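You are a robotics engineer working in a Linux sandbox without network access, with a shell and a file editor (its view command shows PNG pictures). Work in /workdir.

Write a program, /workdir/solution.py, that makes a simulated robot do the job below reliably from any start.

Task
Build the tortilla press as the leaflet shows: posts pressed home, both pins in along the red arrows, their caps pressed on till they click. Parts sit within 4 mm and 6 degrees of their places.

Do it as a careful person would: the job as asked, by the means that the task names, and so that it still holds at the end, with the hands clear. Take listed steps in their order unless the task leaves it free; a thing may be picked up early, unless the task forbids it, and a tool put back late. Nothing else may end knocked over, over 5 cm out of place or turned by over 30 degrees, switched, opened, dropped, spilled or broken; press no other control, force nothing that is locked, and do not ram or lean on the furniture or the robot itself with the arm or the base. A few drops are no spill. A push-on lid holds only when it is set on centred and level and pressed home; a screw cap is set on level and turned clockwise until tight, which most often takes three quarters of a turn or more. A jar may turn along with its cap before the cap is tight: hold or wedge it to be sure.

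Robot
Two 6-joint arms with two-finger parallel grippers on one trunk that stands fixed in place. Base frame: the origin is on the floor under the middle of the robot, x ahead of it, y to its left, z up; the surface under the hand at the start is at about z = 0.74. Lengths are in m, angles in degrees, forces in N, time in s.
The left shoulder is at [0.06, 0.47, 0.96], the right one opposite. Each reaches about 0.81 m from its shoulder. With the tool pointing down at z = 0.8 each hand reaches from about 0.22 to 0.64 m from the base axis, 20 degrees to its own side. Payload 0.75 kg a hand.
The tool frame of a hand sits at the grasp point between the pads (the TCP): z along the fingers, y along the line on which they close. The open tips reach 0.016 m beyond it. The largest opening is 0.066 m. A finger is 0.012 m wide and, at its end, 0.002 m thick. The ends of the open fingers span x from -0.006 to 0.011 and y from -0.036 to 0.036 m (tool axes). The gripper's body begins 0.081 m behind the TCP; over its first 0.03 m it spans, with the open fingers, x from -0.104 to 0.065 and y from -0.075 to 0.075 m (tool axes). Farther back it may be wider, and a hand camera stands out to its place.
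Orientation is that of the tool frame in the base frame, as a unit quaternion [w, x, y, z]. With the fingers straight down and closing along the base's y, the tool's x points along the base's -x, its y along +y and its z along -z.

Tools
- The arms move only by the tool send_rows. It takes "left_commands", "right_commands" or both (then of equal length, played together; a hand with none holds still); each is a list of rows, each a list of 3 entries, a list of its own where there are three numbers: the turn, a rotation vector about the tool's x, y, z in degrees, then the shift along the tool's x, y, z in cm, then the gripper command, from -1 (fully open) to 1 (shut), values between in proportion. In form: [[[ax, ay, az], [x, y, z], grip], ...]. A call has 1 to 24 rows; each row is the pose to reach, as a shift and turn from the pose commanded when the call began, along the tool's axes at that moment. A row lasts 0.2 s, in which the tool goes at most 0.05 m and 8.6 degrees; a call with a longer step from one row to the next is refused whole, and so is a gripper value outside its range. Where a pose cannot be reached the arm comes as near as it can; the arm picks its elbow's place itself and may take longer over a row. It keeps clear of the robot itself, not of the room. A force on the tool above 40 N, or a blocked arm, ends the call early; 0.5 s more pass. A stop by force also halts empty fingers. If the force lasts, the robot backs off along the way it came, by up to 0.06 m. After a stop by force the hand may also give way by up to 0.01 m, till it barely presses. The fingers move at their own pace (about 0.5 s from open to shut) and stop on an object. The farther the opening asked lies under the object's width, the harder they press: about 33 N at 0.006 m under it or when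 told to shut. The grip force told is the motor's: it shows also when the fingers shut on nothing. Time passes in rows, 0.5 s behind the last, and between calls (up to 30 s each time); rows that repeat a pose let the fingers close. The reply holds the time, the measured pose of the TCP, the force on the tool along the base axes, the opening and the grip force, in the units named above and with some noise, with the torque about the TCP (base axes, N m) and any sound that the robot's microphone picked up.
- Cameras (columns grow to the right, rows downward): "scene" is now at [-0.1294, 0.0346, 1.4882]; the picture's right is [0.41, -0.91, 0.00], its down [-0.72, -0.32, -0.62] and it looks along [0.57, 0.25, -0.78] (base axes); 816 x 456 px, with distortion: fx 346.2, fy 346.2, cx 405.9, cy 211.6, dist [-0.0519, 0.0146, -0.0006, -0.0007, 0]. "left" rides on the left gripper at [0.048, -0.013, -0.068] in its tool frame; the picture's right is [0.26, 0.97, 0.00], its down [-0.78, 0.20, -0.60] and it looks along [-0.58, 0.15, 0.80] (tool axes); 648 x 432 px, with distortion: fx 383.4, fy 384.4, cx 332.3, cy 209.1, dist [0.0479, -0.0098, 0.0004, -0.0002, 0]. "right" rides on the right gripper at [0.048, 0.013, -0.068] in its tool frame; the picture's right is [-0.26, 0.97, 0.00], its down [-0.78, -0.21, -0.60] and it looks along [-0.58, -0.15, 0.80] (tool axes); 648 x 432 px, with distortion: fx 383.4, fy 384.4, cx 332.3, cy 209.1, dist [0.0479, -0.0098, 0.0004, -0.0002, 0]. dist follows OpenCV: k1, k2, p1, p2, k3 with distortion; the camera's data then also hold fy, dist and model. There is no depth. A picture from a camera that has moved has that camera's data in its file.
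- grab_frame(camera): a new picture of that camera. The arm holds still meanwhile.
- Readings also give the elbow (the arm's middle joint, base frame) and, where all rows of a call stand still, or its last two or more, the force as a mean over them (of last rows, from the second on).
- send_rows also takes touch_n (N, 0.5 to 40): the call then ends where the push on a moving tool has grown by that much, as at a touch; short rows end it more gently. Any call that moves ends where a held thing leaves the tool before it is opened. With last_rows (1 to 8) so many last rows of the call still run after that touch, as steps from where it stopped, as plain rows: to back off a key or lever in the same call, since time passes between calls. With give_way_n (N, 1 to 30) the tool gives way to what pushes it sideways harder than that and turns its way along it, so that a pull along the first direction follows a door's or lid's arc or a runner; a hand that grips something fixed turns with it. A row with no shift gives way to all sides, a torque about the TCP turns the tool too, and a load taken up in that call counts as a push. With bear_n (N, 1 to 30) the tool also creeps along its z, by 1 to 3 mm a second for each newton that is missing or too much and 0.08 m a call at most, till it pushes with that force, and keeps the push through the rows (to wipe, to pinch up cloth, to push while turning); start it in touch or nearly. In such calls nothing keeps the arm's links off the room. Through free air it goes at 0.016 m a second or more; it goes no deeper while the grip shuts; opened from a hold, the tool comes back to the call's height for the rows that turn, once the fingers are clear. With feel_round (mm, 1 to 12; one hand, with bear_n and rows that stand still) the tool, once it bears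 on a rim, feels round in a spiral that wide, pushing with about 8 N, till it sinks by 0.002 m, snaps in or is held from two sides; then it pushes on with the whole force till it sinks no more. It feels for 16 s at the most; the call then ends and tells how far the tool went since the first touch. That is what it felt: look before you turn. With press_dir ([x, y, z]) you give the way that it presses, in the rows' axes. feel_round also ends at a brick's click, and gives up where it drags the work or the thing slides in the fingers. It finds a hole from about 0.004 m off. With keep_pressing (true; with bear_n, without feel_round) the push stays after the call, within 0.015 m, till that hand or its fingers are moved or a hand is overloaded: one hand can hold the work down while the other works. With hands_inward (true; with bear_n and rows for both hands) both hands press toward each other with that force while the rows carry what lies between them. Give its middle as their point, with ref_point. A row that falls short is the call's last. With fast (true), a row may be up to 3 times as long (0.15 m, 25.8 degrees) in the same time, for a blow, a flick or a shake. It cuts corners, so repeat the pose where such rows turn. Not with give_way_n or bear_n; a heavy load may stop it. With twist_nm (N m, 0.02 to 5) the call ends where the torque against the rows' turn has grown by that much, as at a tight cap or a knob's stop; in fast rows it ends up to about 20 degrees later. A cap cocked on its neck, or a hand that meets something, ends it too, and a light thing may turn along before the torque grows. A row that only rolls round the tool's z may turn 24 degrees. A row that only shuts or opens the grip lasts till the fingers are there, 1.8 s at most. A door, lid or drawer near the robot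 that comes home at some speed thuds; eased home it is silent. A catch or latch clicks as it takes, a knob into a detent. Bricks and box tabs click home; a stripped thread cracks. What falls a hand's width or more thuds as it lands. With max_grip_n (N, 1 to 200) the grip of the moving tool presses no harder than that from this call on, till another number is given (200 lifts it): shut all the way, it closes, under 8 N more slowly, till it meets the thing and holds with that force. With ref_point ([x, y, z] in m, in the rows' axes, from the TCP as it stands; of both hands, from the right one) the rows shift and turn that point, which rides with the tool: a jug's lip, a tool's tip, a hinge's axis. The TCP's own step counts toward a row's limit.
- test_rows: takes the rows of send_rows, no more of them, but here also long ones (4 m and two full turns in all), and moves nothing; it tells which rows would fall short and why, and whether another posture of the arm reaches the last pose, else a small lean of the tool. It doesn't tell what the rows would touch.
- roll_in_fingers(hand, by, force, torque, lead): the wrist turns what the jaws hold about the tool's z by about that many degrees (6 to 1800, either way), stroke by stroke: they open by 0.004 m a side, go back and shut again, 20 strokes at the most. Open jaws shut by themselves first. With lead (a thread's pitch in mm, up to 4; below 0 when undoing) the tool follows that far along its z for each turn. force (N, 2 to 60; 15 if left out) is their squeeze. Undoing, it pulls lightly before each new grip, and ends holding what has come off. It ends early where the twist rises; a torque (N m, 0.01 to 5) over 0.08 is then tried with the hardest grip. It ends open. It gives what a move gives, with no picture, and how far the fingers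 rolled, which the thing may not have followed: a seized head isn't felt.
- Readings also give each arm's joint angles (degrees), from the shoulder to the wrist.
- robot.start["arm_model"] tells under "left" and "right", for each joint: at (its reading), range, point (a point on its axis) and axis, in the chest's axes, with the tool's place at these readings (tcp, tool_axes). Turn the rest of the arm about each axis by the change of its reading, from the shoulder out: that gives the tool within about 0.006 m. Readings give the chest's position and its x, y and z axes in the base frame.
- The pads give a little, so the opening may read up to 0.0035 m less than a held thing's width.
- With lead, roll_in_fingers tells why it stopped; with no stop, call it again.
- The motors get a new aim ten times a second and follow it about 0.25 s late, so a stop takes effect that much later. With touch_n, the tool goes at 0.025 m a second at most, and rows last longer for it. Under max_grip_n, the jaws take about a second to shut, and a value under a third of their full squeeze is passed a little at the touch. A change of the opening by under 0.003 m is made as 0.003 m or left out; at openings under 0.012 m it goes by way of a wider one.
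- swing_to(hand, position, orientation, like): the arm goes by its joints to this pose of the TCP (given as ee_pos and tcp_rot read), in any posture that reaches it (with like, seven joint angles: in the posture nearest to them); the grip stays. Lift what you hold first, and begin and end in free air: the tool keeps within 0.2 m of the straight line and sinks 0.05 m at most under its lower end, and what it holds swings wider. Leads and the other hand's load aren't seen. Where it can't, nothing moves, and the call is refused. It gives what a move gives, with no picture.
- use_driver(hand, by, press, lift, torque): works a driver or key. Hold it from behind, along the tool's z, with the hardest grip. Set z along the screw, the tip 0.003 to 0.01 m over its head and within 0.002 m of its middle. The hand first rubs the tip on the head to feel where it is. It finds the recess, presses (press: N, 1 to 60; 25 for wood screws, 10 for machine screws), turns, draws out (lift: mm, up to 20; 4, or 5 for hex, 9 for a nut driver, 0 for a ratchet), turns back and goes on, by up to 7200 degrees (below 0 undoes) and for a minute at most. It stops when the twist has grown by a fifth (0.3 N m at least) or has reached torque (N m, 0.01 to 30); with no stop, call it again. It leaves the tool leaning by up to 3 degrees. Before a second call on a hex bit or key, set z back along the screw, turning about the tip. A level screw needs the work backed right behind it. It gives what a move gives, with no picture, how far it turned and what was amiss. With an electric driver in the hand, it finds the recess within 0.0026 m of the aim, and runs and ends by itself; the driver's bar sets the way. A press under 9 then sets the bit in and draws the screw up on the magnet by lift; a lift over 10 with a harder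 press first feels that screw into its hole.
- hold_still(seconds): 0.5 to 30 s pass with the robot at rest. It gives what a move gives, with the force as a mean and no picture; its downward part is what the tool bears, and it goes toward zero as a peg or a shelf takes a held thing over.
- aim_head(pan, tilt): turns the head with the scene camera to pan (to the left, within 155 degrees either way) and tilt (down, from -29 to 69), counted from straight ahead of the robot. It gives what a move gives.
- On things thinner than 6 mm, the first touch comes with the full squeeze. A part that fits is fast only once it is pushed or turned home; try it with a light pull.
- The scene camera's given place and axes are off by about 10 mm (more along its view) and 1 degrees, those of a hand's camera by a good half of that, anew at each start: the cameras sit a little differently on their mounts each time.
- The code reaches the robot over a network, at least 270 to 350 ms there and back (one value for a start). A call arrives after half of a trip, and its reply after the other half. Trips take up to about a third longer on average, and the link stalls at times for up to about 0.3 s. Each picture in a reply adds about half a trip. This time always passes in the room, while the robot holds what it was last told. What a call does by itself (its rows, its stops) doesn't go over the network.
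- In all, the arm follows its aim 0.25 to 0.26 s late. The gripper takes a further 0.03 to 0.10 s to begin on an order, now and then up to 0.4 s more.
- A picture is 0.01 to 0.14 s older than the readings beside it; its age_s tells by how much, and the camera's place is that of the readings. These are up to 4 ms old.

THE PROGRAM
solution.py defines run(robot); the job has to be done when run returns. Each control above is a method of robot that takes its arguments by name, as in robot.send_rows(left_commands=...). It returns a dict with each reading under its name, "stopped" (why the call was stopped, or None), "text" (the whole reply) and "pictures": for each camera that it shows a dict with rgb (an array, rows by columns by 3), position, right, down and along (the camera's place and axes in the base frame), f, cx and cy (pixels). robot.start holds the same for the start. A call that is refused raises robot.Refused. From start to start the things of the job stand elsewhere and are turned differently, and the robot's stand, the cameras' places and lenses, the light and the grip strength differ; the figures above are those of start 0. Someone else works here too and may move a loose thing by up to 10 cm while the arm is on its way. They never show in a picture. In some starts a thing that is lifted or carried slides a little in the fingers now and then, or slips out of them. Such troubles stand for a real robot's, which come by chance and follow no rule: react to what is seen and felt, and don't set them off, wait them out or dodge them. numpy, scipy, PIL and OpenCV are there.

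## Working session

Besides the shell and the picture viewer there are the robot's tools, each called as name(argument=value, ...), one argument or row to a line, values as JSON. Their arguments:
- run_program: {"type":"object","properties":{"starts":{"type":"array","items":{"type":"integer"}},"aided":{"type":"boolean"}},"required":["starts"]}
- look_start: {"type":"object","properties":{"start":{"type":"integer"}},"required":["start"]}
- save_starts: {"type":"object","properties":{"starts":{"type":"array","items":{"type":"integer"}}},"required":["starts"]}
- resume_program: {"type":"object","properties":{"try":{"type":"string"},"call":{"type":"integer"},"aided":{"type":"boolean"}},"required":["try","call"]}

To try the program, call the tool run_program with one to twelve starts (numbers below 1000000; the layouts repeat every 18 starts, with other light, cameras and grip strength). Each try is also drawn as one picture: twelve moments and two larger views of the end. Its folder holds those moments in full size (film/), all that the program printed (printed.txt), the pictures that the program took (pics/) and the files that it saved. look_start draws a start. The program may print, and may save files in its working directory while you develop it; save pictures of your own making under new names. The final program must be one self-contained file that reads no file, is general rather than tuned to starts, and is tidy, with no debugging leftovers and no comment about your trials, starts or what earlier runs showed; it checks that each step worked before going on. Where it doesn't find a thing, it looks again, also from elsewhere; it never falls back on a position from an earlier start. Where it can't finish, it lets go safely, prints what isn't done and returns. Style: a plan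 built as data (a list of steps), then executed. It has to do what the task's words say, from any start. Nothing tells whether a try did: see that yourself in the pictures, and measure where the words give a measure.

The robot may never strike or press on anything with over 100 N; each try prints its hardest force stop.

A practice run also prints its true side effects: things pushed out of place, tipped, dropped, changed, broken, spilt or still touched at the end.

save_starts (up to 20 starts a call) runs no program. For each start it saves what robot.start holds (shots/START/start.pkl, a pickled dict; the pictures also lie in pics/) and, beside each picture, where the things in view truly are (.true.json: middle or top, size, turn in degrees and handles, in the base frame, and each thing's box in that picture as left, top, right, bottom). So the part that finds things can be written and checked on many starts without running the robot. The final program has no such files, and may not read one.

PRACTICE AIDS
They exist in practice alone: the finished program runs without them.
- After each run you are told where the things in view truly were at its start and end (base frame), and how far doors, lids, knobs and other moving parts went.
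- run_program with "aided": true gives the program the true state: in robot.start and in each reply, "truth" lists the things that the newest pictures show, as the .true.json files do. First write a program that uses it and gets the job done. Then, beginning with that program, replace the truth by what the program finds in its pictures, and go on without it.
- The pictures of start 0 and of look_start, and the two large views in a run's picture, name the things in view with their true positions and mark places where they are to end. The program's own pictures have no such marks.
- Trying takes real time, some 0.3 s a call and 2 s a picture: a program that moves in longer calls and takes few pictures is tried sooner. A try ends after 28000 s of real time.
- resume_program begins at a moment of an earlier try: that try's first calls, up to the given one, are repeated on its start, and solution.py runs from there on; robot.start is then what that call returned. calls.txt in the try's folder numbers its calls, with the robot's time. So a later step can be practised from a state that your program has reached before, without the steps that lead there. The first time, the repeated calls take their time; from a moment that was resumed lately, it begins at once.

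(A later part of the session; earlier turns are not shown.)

View /workdir/runs/026_start126/film.png

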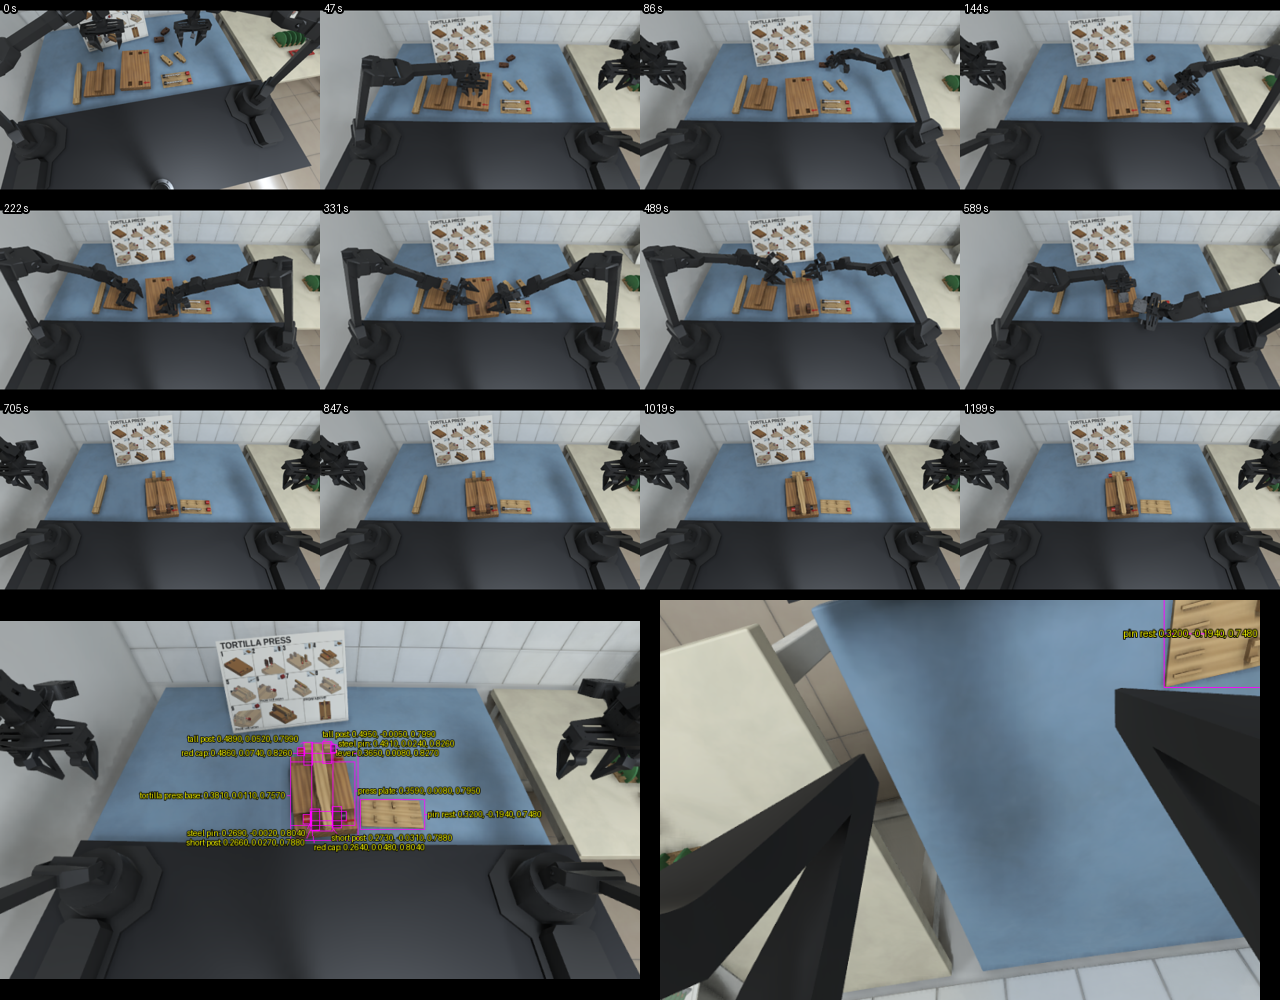

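```bash
cd /workdir && dev/lg 026_start101 468 520 "camera\|scene \|unseen\|right [a-z ]*[0-9]*: \|left [a-z ]*[0-9]*: " | cut -c1-220 | head -70
```

```text
#468 left base: unseen
#468 left plate: True seen 112 sh 1.00 su 2 [-0.5 0.3 0.7 -0.1 0. -0.3] err [3.7 -0. -0.1]
#468 left tall post 1: unseen
#468 left tall post 2: unseen
#468 left lever: True seen 235 sh 0.84 su 1 [0.2 0.1 -0.1 -0.1 0.3 0.1] err [3.7 0.7 -0.6]
#468 < inspect out 55.8 aside 1.7 deg 1.5 [-1.9 0.1 55.8 -0.6 1.4 0.1] 
#470 < route right 1 [54. 6. 139. -10. -21. -69.] 
#471 < take_view True 
#471 > enter left lever lever[0. -112. 76.] (right left)
#471 > line_up left lever lever[0. -112. 76.] 0.0315 (right left) [0. 0. 0.]
#473 right base: True seen 68 sh 0.96 su 2 [1.4 1. -0.5 0.1 0.1 -0.2] err [3.8 0.8 -0.1]
#473 left base: unseen
#473 right plate: True seen 95 sh 0.92 su 3 [0.4 0.4 0.9 0.1 0.2 0.1] err [3.9 -0.3 -0.]
#473 left plate: True seen 121 sh 1.00 su 1 [-0.3 0. 0.3 -0.1 0.1 -0.1] err [3.9 -0.3 -0.]
#473 right tall post 1: True seen 161 sh 0.92 su 2 [-1.1 -0.1 -0.4 0.1 0.1 0.3] err [4.2 1.1 -0.1]
#473 left tall post 1: unseen
#473 right tall post 2: True seen 62 sh 0.89 su 1 [-0. -0.2 -0.3 0. 0. 0.2] err [4.4 1.1 0.2]
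#473 left tall post 2: unseen
#473 right lever: True seen 230 sh 0.90 su 4 [-0.9 -0.1 0.8 0. 0.2 0.3] err [4. 0.6 0.2]
#473 left lever: True seen 234 sh 0.93 su 0 [0.1 -0. -0. -0.1 0.1 -0.] err [4. 0.6 0.1]
#473 < inspect out 34.8 aside 0.4 deg 0.2 [-0.4 0.1 34.8 0.2 0.1 -0.1] 
#476 < settle 0.58 
#477 < advance (0.019 0.5) met -0.2 out 21.3 aside 2.3 deg 0.6 [2.2 0.9 21.3 0.2 -0.5 0.3] left p [429.9 9.5 859.8] F [3.3, -4.8, -0.2] op 0.0352 
#479 right base: True seen 71 sh 0.95 su 0 [0.1 -0.3 -0.1 0.1 0. 0.1] err [3.6 0.5 -0.1]
#479 left base: unseen
#479 right plate: True seen 45 sh 0.92 su 1 [-0.1 0.2 0.2 -0.1 -0.2 -0.1] err [3.8 -0.3 0.]
#479 left plate: True seen 110 sh 1.00 su 1 [0.3 -0. 0.2 -0.1 -0. -0.1] err [3.8 -0.4 0.]
#479 right tall post 1: True seen 141 sh 0.92 su 2 [-0.7 -0. -0.3 0. 0.1 0.3] err [4. 1. -0.1]
#479 left tall post 1: unseen
#479 right tall post 2: True seen 52 sh 0.92 su 0 [0.1 -0.2 -0.1 0. 0. 0.1] err [4.2 0.9 0.2]
#479 left tall post 2: unseen
#479 right lever: True seen 215 sh 0.81 su 10 [-0.6 -0.4 7.4 -3.6 0.4 0.1] err [4. 0.3 0.]
#479 left lever: True seen 227 sh 0.86 su 1 [0.5 -0.2 -0.2 -0.1 0.1 0.2] err [4. 0.4 -0.1]
#479 < inspect out 28.7 aside 2.2 deg 3.5 [1.9 0.6 28.7 -3.5 -0.3 0.3] 
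#480 < route right 2 [47. 5. 130. 86. 33. -54.] 
#482 < take_view True cpu 1.2
#482 > line_up left lever lever[0. -112. 76.] 0.0315 (right left) [-0.001 -0.001 0.]
#484 right base: True seen 270 sh 0.80 su 3 [-0.5 0.9 -0.1 0.4 0.3 0.1] err [3.6 0.6 -0.1]
#484 left base: unseen
#484 right plate: True seen 51 sh 0.87 su 1 [-0.2 -0. 0.2 0. -0.1 -0.1] err [3.8 -0.3 0.1]
#484 left plate: True seen 114 sh 1.00 su 0 [0.1 -0. 0.2 -0.1 -0. -0.1] err [3.8 -0.4 0.1]
#484 right tall post 1: True seen 123 sh 0.87 su 2 [0. -0.1 -0.7 0.2 0. -0.] err [3.9 0.9 -0.3]
#484 left tall post 1: unseen
#484 right tall post 2: True seen 97 sh 0.86 su 2 [-0.4 -0.5 -0.3 0.1 0. 0.1] err [4. 1. 0.1]
#484 left tall post 2: unseen
#484 right lever: True seen 235 sh 0.90 su 0 [-0.1 0.5 -0.2 0.2 -0.1 -0.] err [4. 1.1 -0.2]
#484 left lever: True seen 228 sh 0.84 su 0 [0.2 -0.3 0. -0.2 0. 0.1] err [3.9 1. -0.4]
#484 < inspect out 34.7 aside 2.7 deg 3.2 [2.4 0.7 34.7 -3.1 -0.7 0.4] 
#486 < settle 0.48 
#488 right base: True seen 261 sh 0.81 su 1 [-0.3 0.3 -0. -0. 0.3 -0.1] err [3.4 0.4 -0.1]
#488 left base: unseen
#488 right plate: True seen 57 sh 0.85 su 0 [0.1 0.1 0. -0.1 -0. -0.] err [3.6 -0.5 0.1]
#488 left plate: True seen 122 sh 1.00 su 0 [0. -0. -0.2 -0.1 -0. -0.1] err [3.6 -0.5 0.1]
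#488 right tall post 1: True seen 123 sh 0.88 su 0 [-0.2 -0. -0. -0. -0. -0.1] err [3.8 0.9 -0.2]
#488 left tall post 1: unseen
#488 right tall post 2: True seen 86 sh 0.86 su 1 [-0.4 -0.3 0. -0.1 -0. 0.1] err [3.9 1.1 0.]
#488 left tall post 2: unseen
#488 right lever: True seen 241 sh 0.87 su 1 [-0.4 0. 0. 0. -0.1 -0.1] err [3.9 0.8 -1.1]
#488 left lever: True seen 224 sh 0.93 su 0 [0.1 0. 0.1 -0.1 0. 0.] err [3.9 0.8 -1.2]
#488 < inspect out 31.6 aside 0.9 deg 0.2 [-0.7 -0.5 31.6 0.1 -0.2 0.] 
#488 < settle 0.27 
#489 < advance (0.019 0.5) met 0.6 out 20.2 aside 1.1 deg 0.5 [0.7 0.9 20.2 0.2 -0.3 0.3] left p [428.5 10.7 858.8] F [6.9, -8.1, 0.6] op 0.0355 
#491 right base: True seen 284 sh 0.81 su 2 [-0.2 0.1 -0.3 -0. 0.3 0.] err [3.4 0.4 -0.1]
#491 left base: unseen
#491 right plate: True seen 58 sh 0.84 su 0 [-0.2 -0.1 -0. -0.1 -0.1 0.] err [3.6 -0.5 0.1]
#491 left plate: True seen 110 sh 1.00 su 2 [-0.4 0. 0.5 -0. 0.2 -0.1] err [3.6 -0.3 0.1]
#491 right tall post 1: True seen 109 sh 0.88 su 0 [-0.1 0. -0.1 -0. 0. -0.] err [3.7 1. -0.2]
#491 left tall post 1: unseen
#491 right tall post 2: True seen 78 sh 0.86 su 1 [-0.2 -0.3 -0.1 -0.1 0.1 0.1] err [3.7 1.2 0.]
#491 left tall post 2: unseen
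```

```bash
cd /workdir && dev/lg 026_start119 440 475 "scene \|unseen\|right [a-z ]*[0-9]*: \|left [a-z ]*[0-9]*: " | cut -c1-260 | head -50; echo; dev/lg 026_start108 160 200 "scene \|unseen\|right [a-z ]*[0-9]*: \|left [a-z ]*[0-9]*: " | cut -c1-200 | head -50
```

```text
#440 left base: True seen 48 sh 0.70 su 1 [0.1 -0.1 0. -0.1 -0.3 0.1] err [3.4 -0.7 -0.2]
#440 left tall post 1: unseen
#440 left tall post 2: unseen
#440 left short post 1: True seen 148 sh 0.98 su 0 [0.4 -0.1 0.1 -0.1 0. 0.] err [3.3 -0.9 -0.3]
#440 left short post 2: unseen
#440 left pin 1: True seen 89 sh 0.75 su 0 [-0.3 -0.1 -0.3 0. -0. -0.1] err [3.1 -0.2 0.4]
#441 < settle 0.68 
#442 < hold left p [526.6 88.2 812.2] F [2.5, -0.2, 0.2] op 0.0205 off [0.6 -0. 0.3 -0. 0.2 -0.] 
#443 < advance (0 2) met 5.6 out 0.8 aside 0.3 deg 0.2 [-0.8 -0.3 -0.3 0. 0. 0.2] left p [526.9 86.5 812.3] F [-4.0, 5.0, -0.2] op 0.0205 
#443 > enter right cap 1 cap[41. 112. 65.] (right left)
#443 > line_up right cap 1 cap[41. 112. 65.] 0.0175 (right left) [0. 0. 0.]
#445 right base: True seen 67 sh 1.00 su 3 [-0.4 0.5 -0.2 -0.3 -0.3 -0.1] err [3.5 -0.7 -0.2]
#445 left base: True seen 69 sh 0.73 su 0 [0.1 -0.1 -0.1 -0.1 -0.2 0.1] err [3.5 -0.7 -0.2]
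#445 right plate: True seen 91 sh 0.96 su 1 [0.2 -0. 0. 0.1 0.2 -0.] err [3.4 -1.1 -0.1]
#445 left plate: True seen 170 sh 0.88 su 1 [0.2 -0.3 -0.2 0.1 -0.1 0.2] err [3.3 -1.1 -0.1]
#445 right short post 1: True seen 53 sh 0.99 su 1 [-0.2 -0.1 0.3 0.1 0.3 -0.] err [3.3 -0.9 -0.3]
#445 left short post 1: True seen 111 sh 0.98 su 0 [0.2 0.1 0.1 -0.1 0. -0.] err [3.3 -0.9 -0.3]
#445 right short post 2: True seen 78 sh 0.76 su 0 [-0.1 0. 0.2 -0.1 0.1 -0.] err [2.8 -1. -0.2]
#445 left short post 2: unseen
#445 right cap 1: True seen 81 sh 0.97 su 0 [-0. -0.1 0.1 0. 0.1 0.] err [2.5 -2.2 0.3]
#445 left cap 1: unseen
#445 < inspect out 18.9 aside 3.0 deg 1.4 [18.9 2.5 1.8 0. 1.4 -0.1] 
#450 < settle 1.09 
#451 < advance (0.005 0.5) met 9.8 out 10.3 aside 2.0 deg 0.4 [10.3 0.9 -1.8 0. -0.4 0.2] right p [543.3 -34. 816.3] F [-8.3, -11.5, 0.1] op 0.021 
#453 right base: True seen 56 sh 1.00 su 1 [0.4 0.4 -0.2 -0. 0.1 -0.1] err [3.6 -1. -0.2]
#453 left base: True seen 73 sh 0.74 su 0 [-0.1 0.1 0. 0. -0.1 0.] err [3.6 -0.9 -0.2]
#453 right plate: True seen 60 sh 1.00 su 1 [-0.2 0.4 0. -0.1 0.1 0.2] err [2.6 -1.2 -0.1]
#453 left plate: True seen 173 sh 0.86 su 0 [-0. 0. 0. 0.2 -0.1 0.1] err [2.6 -1.1 -0.1]
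#453 right short post 1: True seen 55 sh 0.97 su 1 [-0.3 -0.2 0.2 0. 0.3 0.] err [3.5 -0.8 -0.3]
#453 left short post 1: True seen 111 sh 0.99 su 0 [0.3 -0.1 0.2 -0.1 0. 0.] err [3.4 -0.8 -0.3]
#453 right short post 2: True seen 86 sh 0.83 su 1 [-0.2 -0.2 0.2 0. 0.2 -0.2] err [3. -0.9 -0.1]
#453 left short post 2: unseen
#453 right cap 1: True seen 77 sh 0.99 su 0 [0.1 -0.1 0.4 -0. 0.4 0.] err [2.9 -1.5 0.]
#453 left cap 1: unseen
#453 < inspect out 10.1 aside 1.2 deg 0.1 [10.1 0.5 -1.1 -0. -0.1 0.1] 
#454 > line_up right cap 1 cap[41. 112. 65.] 0.0175 (right left) [0. -0.001 0.]
#456 right base: True seen 56 sh 1.00 su 1 [-0. -0.4 -0.1 -0.1 0.1 -0.1] err [3.4 -1.1 -0.3]
#456 left base: True seen 63 sh 0.71 su 0 [0. 0. 0. 0. -0.1 0.] err [3.4 -1.1 -0.3]
#456 right plate: True seen 61 sh 0.95 su 0 [-0.1 0.2 0.1 -0. 0. 0.1] err [2.4 -1.3 -0.1]
#456 left plate: True seen 173 sh 0.90 su 0 [-0. 0.1 -0. 0.1 -0. -0.] err [2.5 -1.3 -0.1]
#456 right short post 1: True seen 57 sh 0.95 su 1 [-0.3 -0.2 0.1 0.1 0.3 0.] err [3.3 -0.9 -0.3]
#456 left short post 1: True seen 111 sh 0.98 su 0 [0.2 -0. 0.1 -0. 0. 0.] err [3.3 -0.9 -0.3]
#456 right short post 2: True seen 84 sh 0.80 su 2 [-0.1 -0.2 0.4 0.1 0.3 -0.2] err [2.8 -1. -0.1]
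#456 left short post 2: unseen
#456 right cap 1: True seen 77 sh 0.98 su 0 [0.2 -0.1 0.2 -0. 0.5 0.] err [2.7 -2.6 -0.]
#456 left cap 1: unseen
#456 < inspect out 14.4 aside 2.5 deg 0.3 [14.4 2.5 -0. -0. 0.2 0.2] 
#462 < settle 0.75 
#464 right base: True seen 51 sh 1.00 su 1 [-0.4 -0.2 -0. -0. 0. -0.1] err [3.4 -1. -0.3]
#464 left base: True seen 63 sh 0.70 su 0 [0. 0. 0. 0. -0.1 0.] err [3.4 -1. -0.3]

#160 left base: True seen 268 sh 0.98 su 0 [-0.1 0.1 0.1 0. 0. 0.1] err [1.4 0. 0.1]
#160 right base: True seen 103 sh 0.73 su 0 [0.1 -0.2 -0. 0.1 -0.1 0.1] err [1.5 0. 0.1]
#160 left short post 1: True seen 74 sh 0.87 su 0 [0.1 -0.1 -0.1 0. 0.1 -0.] err [1.9 -0.4 -0.1]
#160 right short post 1: unseen
#160 left short post 2: True seen 97 sh 0.94 su 5 [-0.4 0.3 -1.6 -0.1 -0.2 0.] err [2.1 0.3 1.6]
#160 right short post 2: True seen 203 sh 0.75 su 6 [0.3 -0.1 -1.5 -0.1 0.2 0.] err [2. -0.2 0.6]
#160 < inspect out 8.5 aside 0.5 deg 0.3 [0.4 -0.2 8.5 0.1 -0.3 0.1] 
#161 < advance (0) met 2.8 out 1.7 aside 0.4 deg 0.1 [-0.2 0.4 1.7 0. -0.1 0.] right p [276.3 -34.9 823.2] F [-2.6, -3.2, 2.8] op 0.035 
#162 < push [-0. -0. 8.] right p [276.1 -35. 823.2] F [0.4, -0.7, 6.7] op 0.035 
#163 TEXT heard: snap
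#163 < push [-0. -0. 14.] right p [276. -35.5 821.9] F [1.4, 4.5, 9.7] op 0.035 
#164 < push [0. 0. 0.] right p [276.1 -35.5 821.9] F [-1.4, -2.8, -0.9] op 0.035 
#164 > finish (left right) 0.003
#164 > let_go right base
#165 < push [0. 0. 0.] right p [276.1 -35.5 821.9] F [-0.2, -0.9, 0.1] op 0.035 
#165 > back_off right 0.045
#170 left base: True seen 312 sh 0.95 su 0 [0. 0.2 0.1 0. 0.1 -0.] err [1.3 0.1 0.1]
#170 right base: True seen 100 sh 0.99 su 1 [-0.2 -0.2 -0.3 0.1 0.1 -0.1] err [1.3 0.1 0.1]
#170 left short post 1: True seen 74 sh 0.88 su 0 [0. -0.1 -0.1 -0. 0.1 -0.] err [1.7 -0.3 -0.1]
#170 right short post 1: True seen 50 sh 1.00 su 0 [-0.1 0.3 0.2 0. 0.1 0.1] err [1.8 -0.3 -0.]
#170 left short post 2: True seen 91 sh 0.99 su 1 [0.4 0.1 -0.3 0.1 0.2 -0.1] err [1.2 -0.1 0.4]
#170 right short post 2: True seen 166 sh 0.90 su 1 [-0.1 -0. -0.6 0.1 0.4 0.1] err [1.1 -0.2 -0.1]
#170 < inspect out -0.2 aside 0.1 deg 0.4 [0.2 0. -0.2 0.1 0.4 -0.] 
#170 ======== 4 first tall post t=330.1 cpu=34
#170 > begin tall post[29. -112. 34.]
#170 > take_stock
#170 < route left 1 [0. -40. 122. 0. 98. 0.] 
#171 < route right 1 [0. -40. 122. 0. 98. 0.] 
#173 scene base: True seen 179 sh 0.96 su 0 [-0. -0.2 0.1 -0.1 0. -0.1] err [1.4 0. 0.1]
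#173 scene plate: True seen 124 sh 0.91 su 0 [0. -0.1 -0.1 0. 0. 0.] err [2.3 1. 0.3]
#173 scene lever: True seen 96 sh 0.92 su 0 [-0. -0. -0. -0.1 0.1 -0.] err [2.8 1.5 -0.2]
#173 scene rest: True seen 88 sh 0.87 su 0 [-0. 0.1 -0. -0. -0. 0.] err [1. -1.4 0.2]
#173 scene pin 1: True seen 34 sh 0.89 su 0 [-0. -0. -0. 0. -0. 0.] err [1.8 -0.1 -0.4]
#173 scene pin 2: True seen 33 sh 0.84 su 0 [-0. 0. 0. -0. -0. 0.] err [2. -0.8 -0.3]
#173 scene cap 1: unseen
#173 scene cap 2: unseen
#173 scene tall post 1: True seen 42 sh 0.95 su 0 [-0. 0.1 -0. -0. -0. 0.] err [1.2 -0.5 -0.1]
#173 scene tall post 2: True seen 40 sh 0.99 su 0 [-0. -0. -0. -0. 0. -0.] err [1.3 -1.4 0.]
#173 > centre_base 9
#173 > offer (tall post 1 tall post 2) tall post[29. -112. 34.] (left right)
#173 > bring (tall post 1 tall post 2) tall post[29. -112. 34.] (left right)
#173 < placings left tall post 1 0.2 n 46 
#173 < placings right tall post 1 1.8 n 20 
#173 > pick_for (tall post 1 tall post 2) {left right}
#173 < picks left tall post 1 inf n 0 
#173 < picks right tall post 1 0.2 n 11 
#173 < picks left tall post 2 inf n 0 
#173 < picks right tall post 2 0.2 n 14 
#173 > pick right tall post 1 G[11. 0. 53. -0. -120. -0.] [491. -150. 750. 23. -88. 23.] [40. 22. 116. -22. 13. 30.]
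#173 > close_on right tall post 1 G[11. 0. 53. -0. -120. -0.] [40. 22. 116. -22. 13. 30.]
```

```bash
cd /workdir && F='^#[0-9]+ +(scene|left|right) [a-z 0-9]+: '; cat dev/lg; show(){ awk -v a=$2 -v b=$3 '{n=substr($1,2)+0} n>=a&&n<=b' runs/$1/log.txt | grep -Ev "$F" | sed -E 's/ +/ /g' | cut -c1-${4:-200}; }; show 026_start101 488 540; echo; show 026_start119 464 490 260; echo; show 026_start108 176 192
```

```text
#!/bin/bash
# usage: lg run from to [grep -v pattern]
d=$(ls -d /workdir/runs/$1* | head -1)
awk -F'[# ]' -v a=$2 -v b=$3 '$2>=a && $2<=b' $d/log.txt | grep -v -E "${4:-scene .*(True|unseen)|unseen|< route|< picks|> confirm|> back_off|take_view True|^#[0-9]+ +(left|right) +(base|short post|tall post|plate|lever)[ 12]*: True.* su [0-9] }" | sed -E 's/ +/ /g; s/\[ /[/g; s/ \]/]/g' | cut -c1-${W:-170}
#488 < inspect out 31.6 aside 0.9 deg 0.2 [-0.7 -0.5 31.6 0.1 -0.2 0. ] 
#488 < settle 0.27 
#489 < advance (0.019 0.5) met 0.6 out 20.2 aside 1.1 deg 0.5 [ 0.7 0.9 20.2 0.2 -0.3 0.3] left p [428.5 10.7 858.8] F [6.9, -8.1, 0.6] op 0.0355 
#491 < inspect out 28.4 aside 1.9 deg 4.1 [ 1.2 0.8 28.4 -4.1 -0.4 0.5] 
#492 > line_up left lever lever[ 0. -112. 76.] 0.0315 (right left) [-0.001 -0.001 0. ]
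#494 < inspect out 32.7 aside 2.1 deg 4.2 [ 1.3 0.9 32.7 -4.2 -0.4 0.5] 
#500 < settle 0.88 
#502 < inspect out 34.1 aside 0.9 deg 0.4 [-0.4 -0.8 34.1 -0.2 0.4 0. ] 
#507 < settle 0.91 
#508 < advance (0.019 0.5) met 0.9 out 21.6 aside 1.3 deg 0.8 [ 1.4 0.4 21.7 0.1 -0.6 0.5] left p [426.7 10.1 860.2] F [5.9, -6.7, 0.9] op 0.0355 
#510 < inspect out 28.3 aside 0.9 deg 3.4 [ 0.9 -0.2 28.4 -3.3 -0.6 0.5] cpu 1.1
#511 < route right 1 [ 46. -8. 139. 57. 21. -94.] 
#512 < take_view True 
#512 > line_up left lever lever[ 0. -112. 76.] 0.0315 (right left) [-0.001 -0.001 0. ]
#514 < inspect out 35.0 aside 1.7 deg 3.5 [ 1.8 -0.1 35. -3.3 -0.8 0.6] cpu 1.1
#515 < settle 0.42 
#517 < inspect out 29.9 aside 1.7 deg 0.2 [-0.9 -1.4 29.9 0.2 -0.1 -0.1] cpu 1.0
#520 < settle 0.41 
#521 < advance (0.019 0.5) met -0.7 out 22.1 aside 1.5 deg 0.8 [ 1.7 -0.1 22.1 0.2 -0.7 0.4] left p [425.9 9.6 860.3] F [-0.1, 0.4, -0.7] op 0.0352 
#523 < inspect out 28.2 aside 0.9 deg 2.8 [ 0.9 0. 28.3 -2.7 -0.7 0.2] cpu 1.0
#524 > line_up left lever lever[ 0. -112. 76.] 0.0315 (right left) [-0.001 -0.001 0. ]
#526 < inspect out 35.0 aside 2.1 deg 2.7 [ 1.8 0.9 35.1 -2.5 -0.9 0.3] 
#529 < settle 0.41 
#531 < inspect out 30.4 aside 0.9 deg 0.3 [-0.5 -0.8 30.4 -0.1 0.1 0.2] 
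#531 < settle 0.51 
#532 < advance (0.019 0.5) met -0.0 out 18.8 aside 0.6 deg 0.1 [-0.5 0.3 18.8 -0. 0.1 -0.1] left p [425.5 10.1 856.5] F [1.6, -2.3, -1.1] op 0.0352 
#534 < inspect out 18.6 aside 0.6 deg 0.1 [-0.5 0.3 18.6 -0. 0.1 -0. ] 
#535 < advance (0.004 0) met -2.5 out 5.4 aside 0.5 deg 0.3 [ 0. 0.5 5.4 -0.1 0.1 -0.3] left p [425.9 9.2 843.1] F [0.6, -0.4, -2.5] op 0.0352 
#537 < inspect out 5.5 aside 0.6 deg 0.4 [-0.5 0.4 5.5 -0.1 -0. -0.4] 
#540 < settle 1.51 

#464 < inspect out 17.8 aside 1.2 deg 0.5 [17.8 -0.6 1. 0. -0.1 0.5] 
#469 < settle 1.02 
#470 < advance (0.005 0.5) met -0.0 out 4.0 aside 0.6 deg 0.2 [ 4. -0.2 0.5 0. -0. 0.2] right p [540.3 -27.9 817.3] F [0.9, 1.2, -1.3] op 0.021 
#472 < inspect out 3.7 aside 0.6 deg 0.3 [ 3.7 -0.1 0.6 -0. 0.2 0.2] 
#473 < advance (0.002) met 0.0 out 2.2 aside 0.7 deg 0.2 [ 2.2 0.6 0.1 -0. -0.2 0.1] right p [540.8 -26.1 817.4] F [-2.1, -3.1, -0.6] op 0.021 
#474 < push [ 1. -8. 0.] right p [541. -26. 817.9] F [1.9, -8.5, -0.4] op 0.021 | [-1. 8. -0.] left p [527.5 86.6 813.4] F [-1.2, 10.6, -1.3] op 0.0205 
#475 < push [ 3. -14. 0.] right p [540.9 -25.9 817.7] F [0.8, -17.7, -1.6] op 0.021 | [-3. 14. -0.] left p [527.6 86.7 813.5] F [-6.0, 19.6, -0.8] op 0.0205 
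#476 < push [ 4. -20. 0.] right p [540.9 -25.8 817.8] F [5.5, -19.0, 0.6] op 0.021 | [-4. 20. -0.] left p [527.4 86.7 813.5] F [0.3, 21.9, -1.4] op 0.0205 
#477 < push [ -1. -26. 4.] right p [540.9 -25.7 817.8] F [0.9, -25.1, 1.1] op 0.021 | [-5. 26. -0.] left p [527.3 86.6 813.6] F [-5.7, 27.3, -1.8] op 0.0205 
#478 < push [ -7. -31. 9.] right p [541.1 -25.7 817.6] F [-6.5, -29.6, 3.8] op 0.021 | [-7. 31. 1.] left p [527.3 86.3 813.7] F [-8.8, 30.0, -2.2] op 0.0205 
#479 < push [0. 0. 0.] right p [540.8 -25.5 817.2] F [-0.1, -1.0, 0.1] op 0.021 | [0. 0. 0.] left p [527.1 86.1 813.3] F [-1.2, 0.4, -1.0] op 0.0205 
#479 > press_briskly ((right cap 1 cap[ 41. 112. 65.]) (left pin 1 pin[-39. 112. 65.])) 32
#481 < push [ -7. -31. 9.] right p [541.1 -25.8 817.6] F [-12.2, -32.7, 2.7] op 0.021 | [-7. 31. 1.] left p [526.9 85.7 813.5] F [-0.9, 26.5, -4.2] op 0.0205 
#482 < push [0. 0. 0.] right p [541. -25.8 817.5] F [2.0, -0.3, -0.2] op 0.021 | [0. 0. 0.] left p [526.9 85.4 813.1] F [-4.1, 2.9, -1.2] op 0.0205 
#482 > press_briskly ((right cap 1 cap[ 41. 112. 65.]) (left pin 1 pin[-39. 112. 65.])) 34
#484 < push [ -9. -33. 11.] right p [540.9 -26.6 817.2] F [-6.7, -30.9, 3.9] op 0.021 | [-9. 33. 2.] left p [527.1 84.7 814. ] F [-10.8, 34.3, -0.6] op 0.0205 
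#485 < push [0. 0. 0.] right p [540.9 -26.5 817.1] F [0.9, -0.3, -1.0] op 0.021 | [0. 0. 0.] left p [527.3 84.6 813.5] F [-2.7, 2.3, -0.3] op 0.0205 
#485 > press_briskly ((right cap 1 cap[ 41. 112. 65.]) (left pin 1 pin[-39. 112. 65.])) 36
#487 TEXT heard: snap
#487 < push [-11. -35. 12.] right p [540.2 -26.8 816.9] F [-10.1, -32.7, 7.3] op 0.021 | [-12. 35. 4.] left p [527.6 83.7 813.7] F [-6.8, 31.6, -0.8] op 0.0205 
#488 < push [0. 0. 0.] right p [540.1 -26.5 816.8] F [0.2, 1.3, -1.6] op 0.021 | [0. 0. 0.] left p [527.6 83.3 813.3] F [-1.7, 3.2, -1.1] op 0.0205 
#488 > let_go right base
#489 < push [0. 0. 0.] right p [540.1 -26.4 816.8] F [2.6, 2.5, -0.6] op 0.021 
#489 > back_off right 0.031

#177 > confirm right tall post 1
#179 < settle 0.80 
#180 < hold right p [ 444.8 -175.5 761.1] F [-0.6, -0.3, -0.6] op 0.031 off [ 0.6 0. 0.2 0. -0. 0. ] 
#182 < placings right tall post 1 2.2 n 1 
#182 < route right 2 [37. 55. 53. 66. 55. 88.] 
#185 < inspect out 71.9 aside 40.0 deg 21.0 [-32.8 1.9 70.6 1.3 20.9 0.6] 
#186 < route left 1 [ 21. 31. 86. -139. -51. 23.] 
#187 < take_view True 
#187 > enter right tall post 1 tall post[ 29. -112. 34.] (left right)
#187 > line_up right tall post 1 tall post[ 29. -112. 34.] 0.0235 (left right) [0. 0. 0.]
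#189 < inspect out 28.7 aside 18.1 deg 10.8 [-14.3 1.1 28.3 0.7 10.8 0.2] 
#189 PRINT first tall post: a pose is out of reach
#189 > recover
#190 > begin tall post[ 29. -112. 34.]
#190 > take_stock
#190 < route left 1 [ 0. -40. 122. 0. 98. 0.] 
#192 > centre_base 2.25
#192 > offer (tall post 1 tall post 2) tall post[ 29. -112. 34.] (left right)
#192 > bring (tall post 1 tall post 2) tall post[ 29. -112. 34.] (left right)
#192 < placings left tall post 1 0.2 n 46 
#192 < placings right tall post 1 1.8 n 20 
#192 < placings right tall post 1 inf n 0 
#192 < by_table inf 
#192 < by_air 1.205 
#192 < transfers 4.705 
#192 > pass_over right tall post 1 [ 48. 25. 115. 122. 40. 35.] [0. 0. 0. 0. 0. 0.] G[ -6. 0. 51. 0. 120. 0.] [ 51. 21. 83. 15. 63. -51.]
#192 < route right 1 [ 48. 25. 115. 122. 40. 35.] 
```

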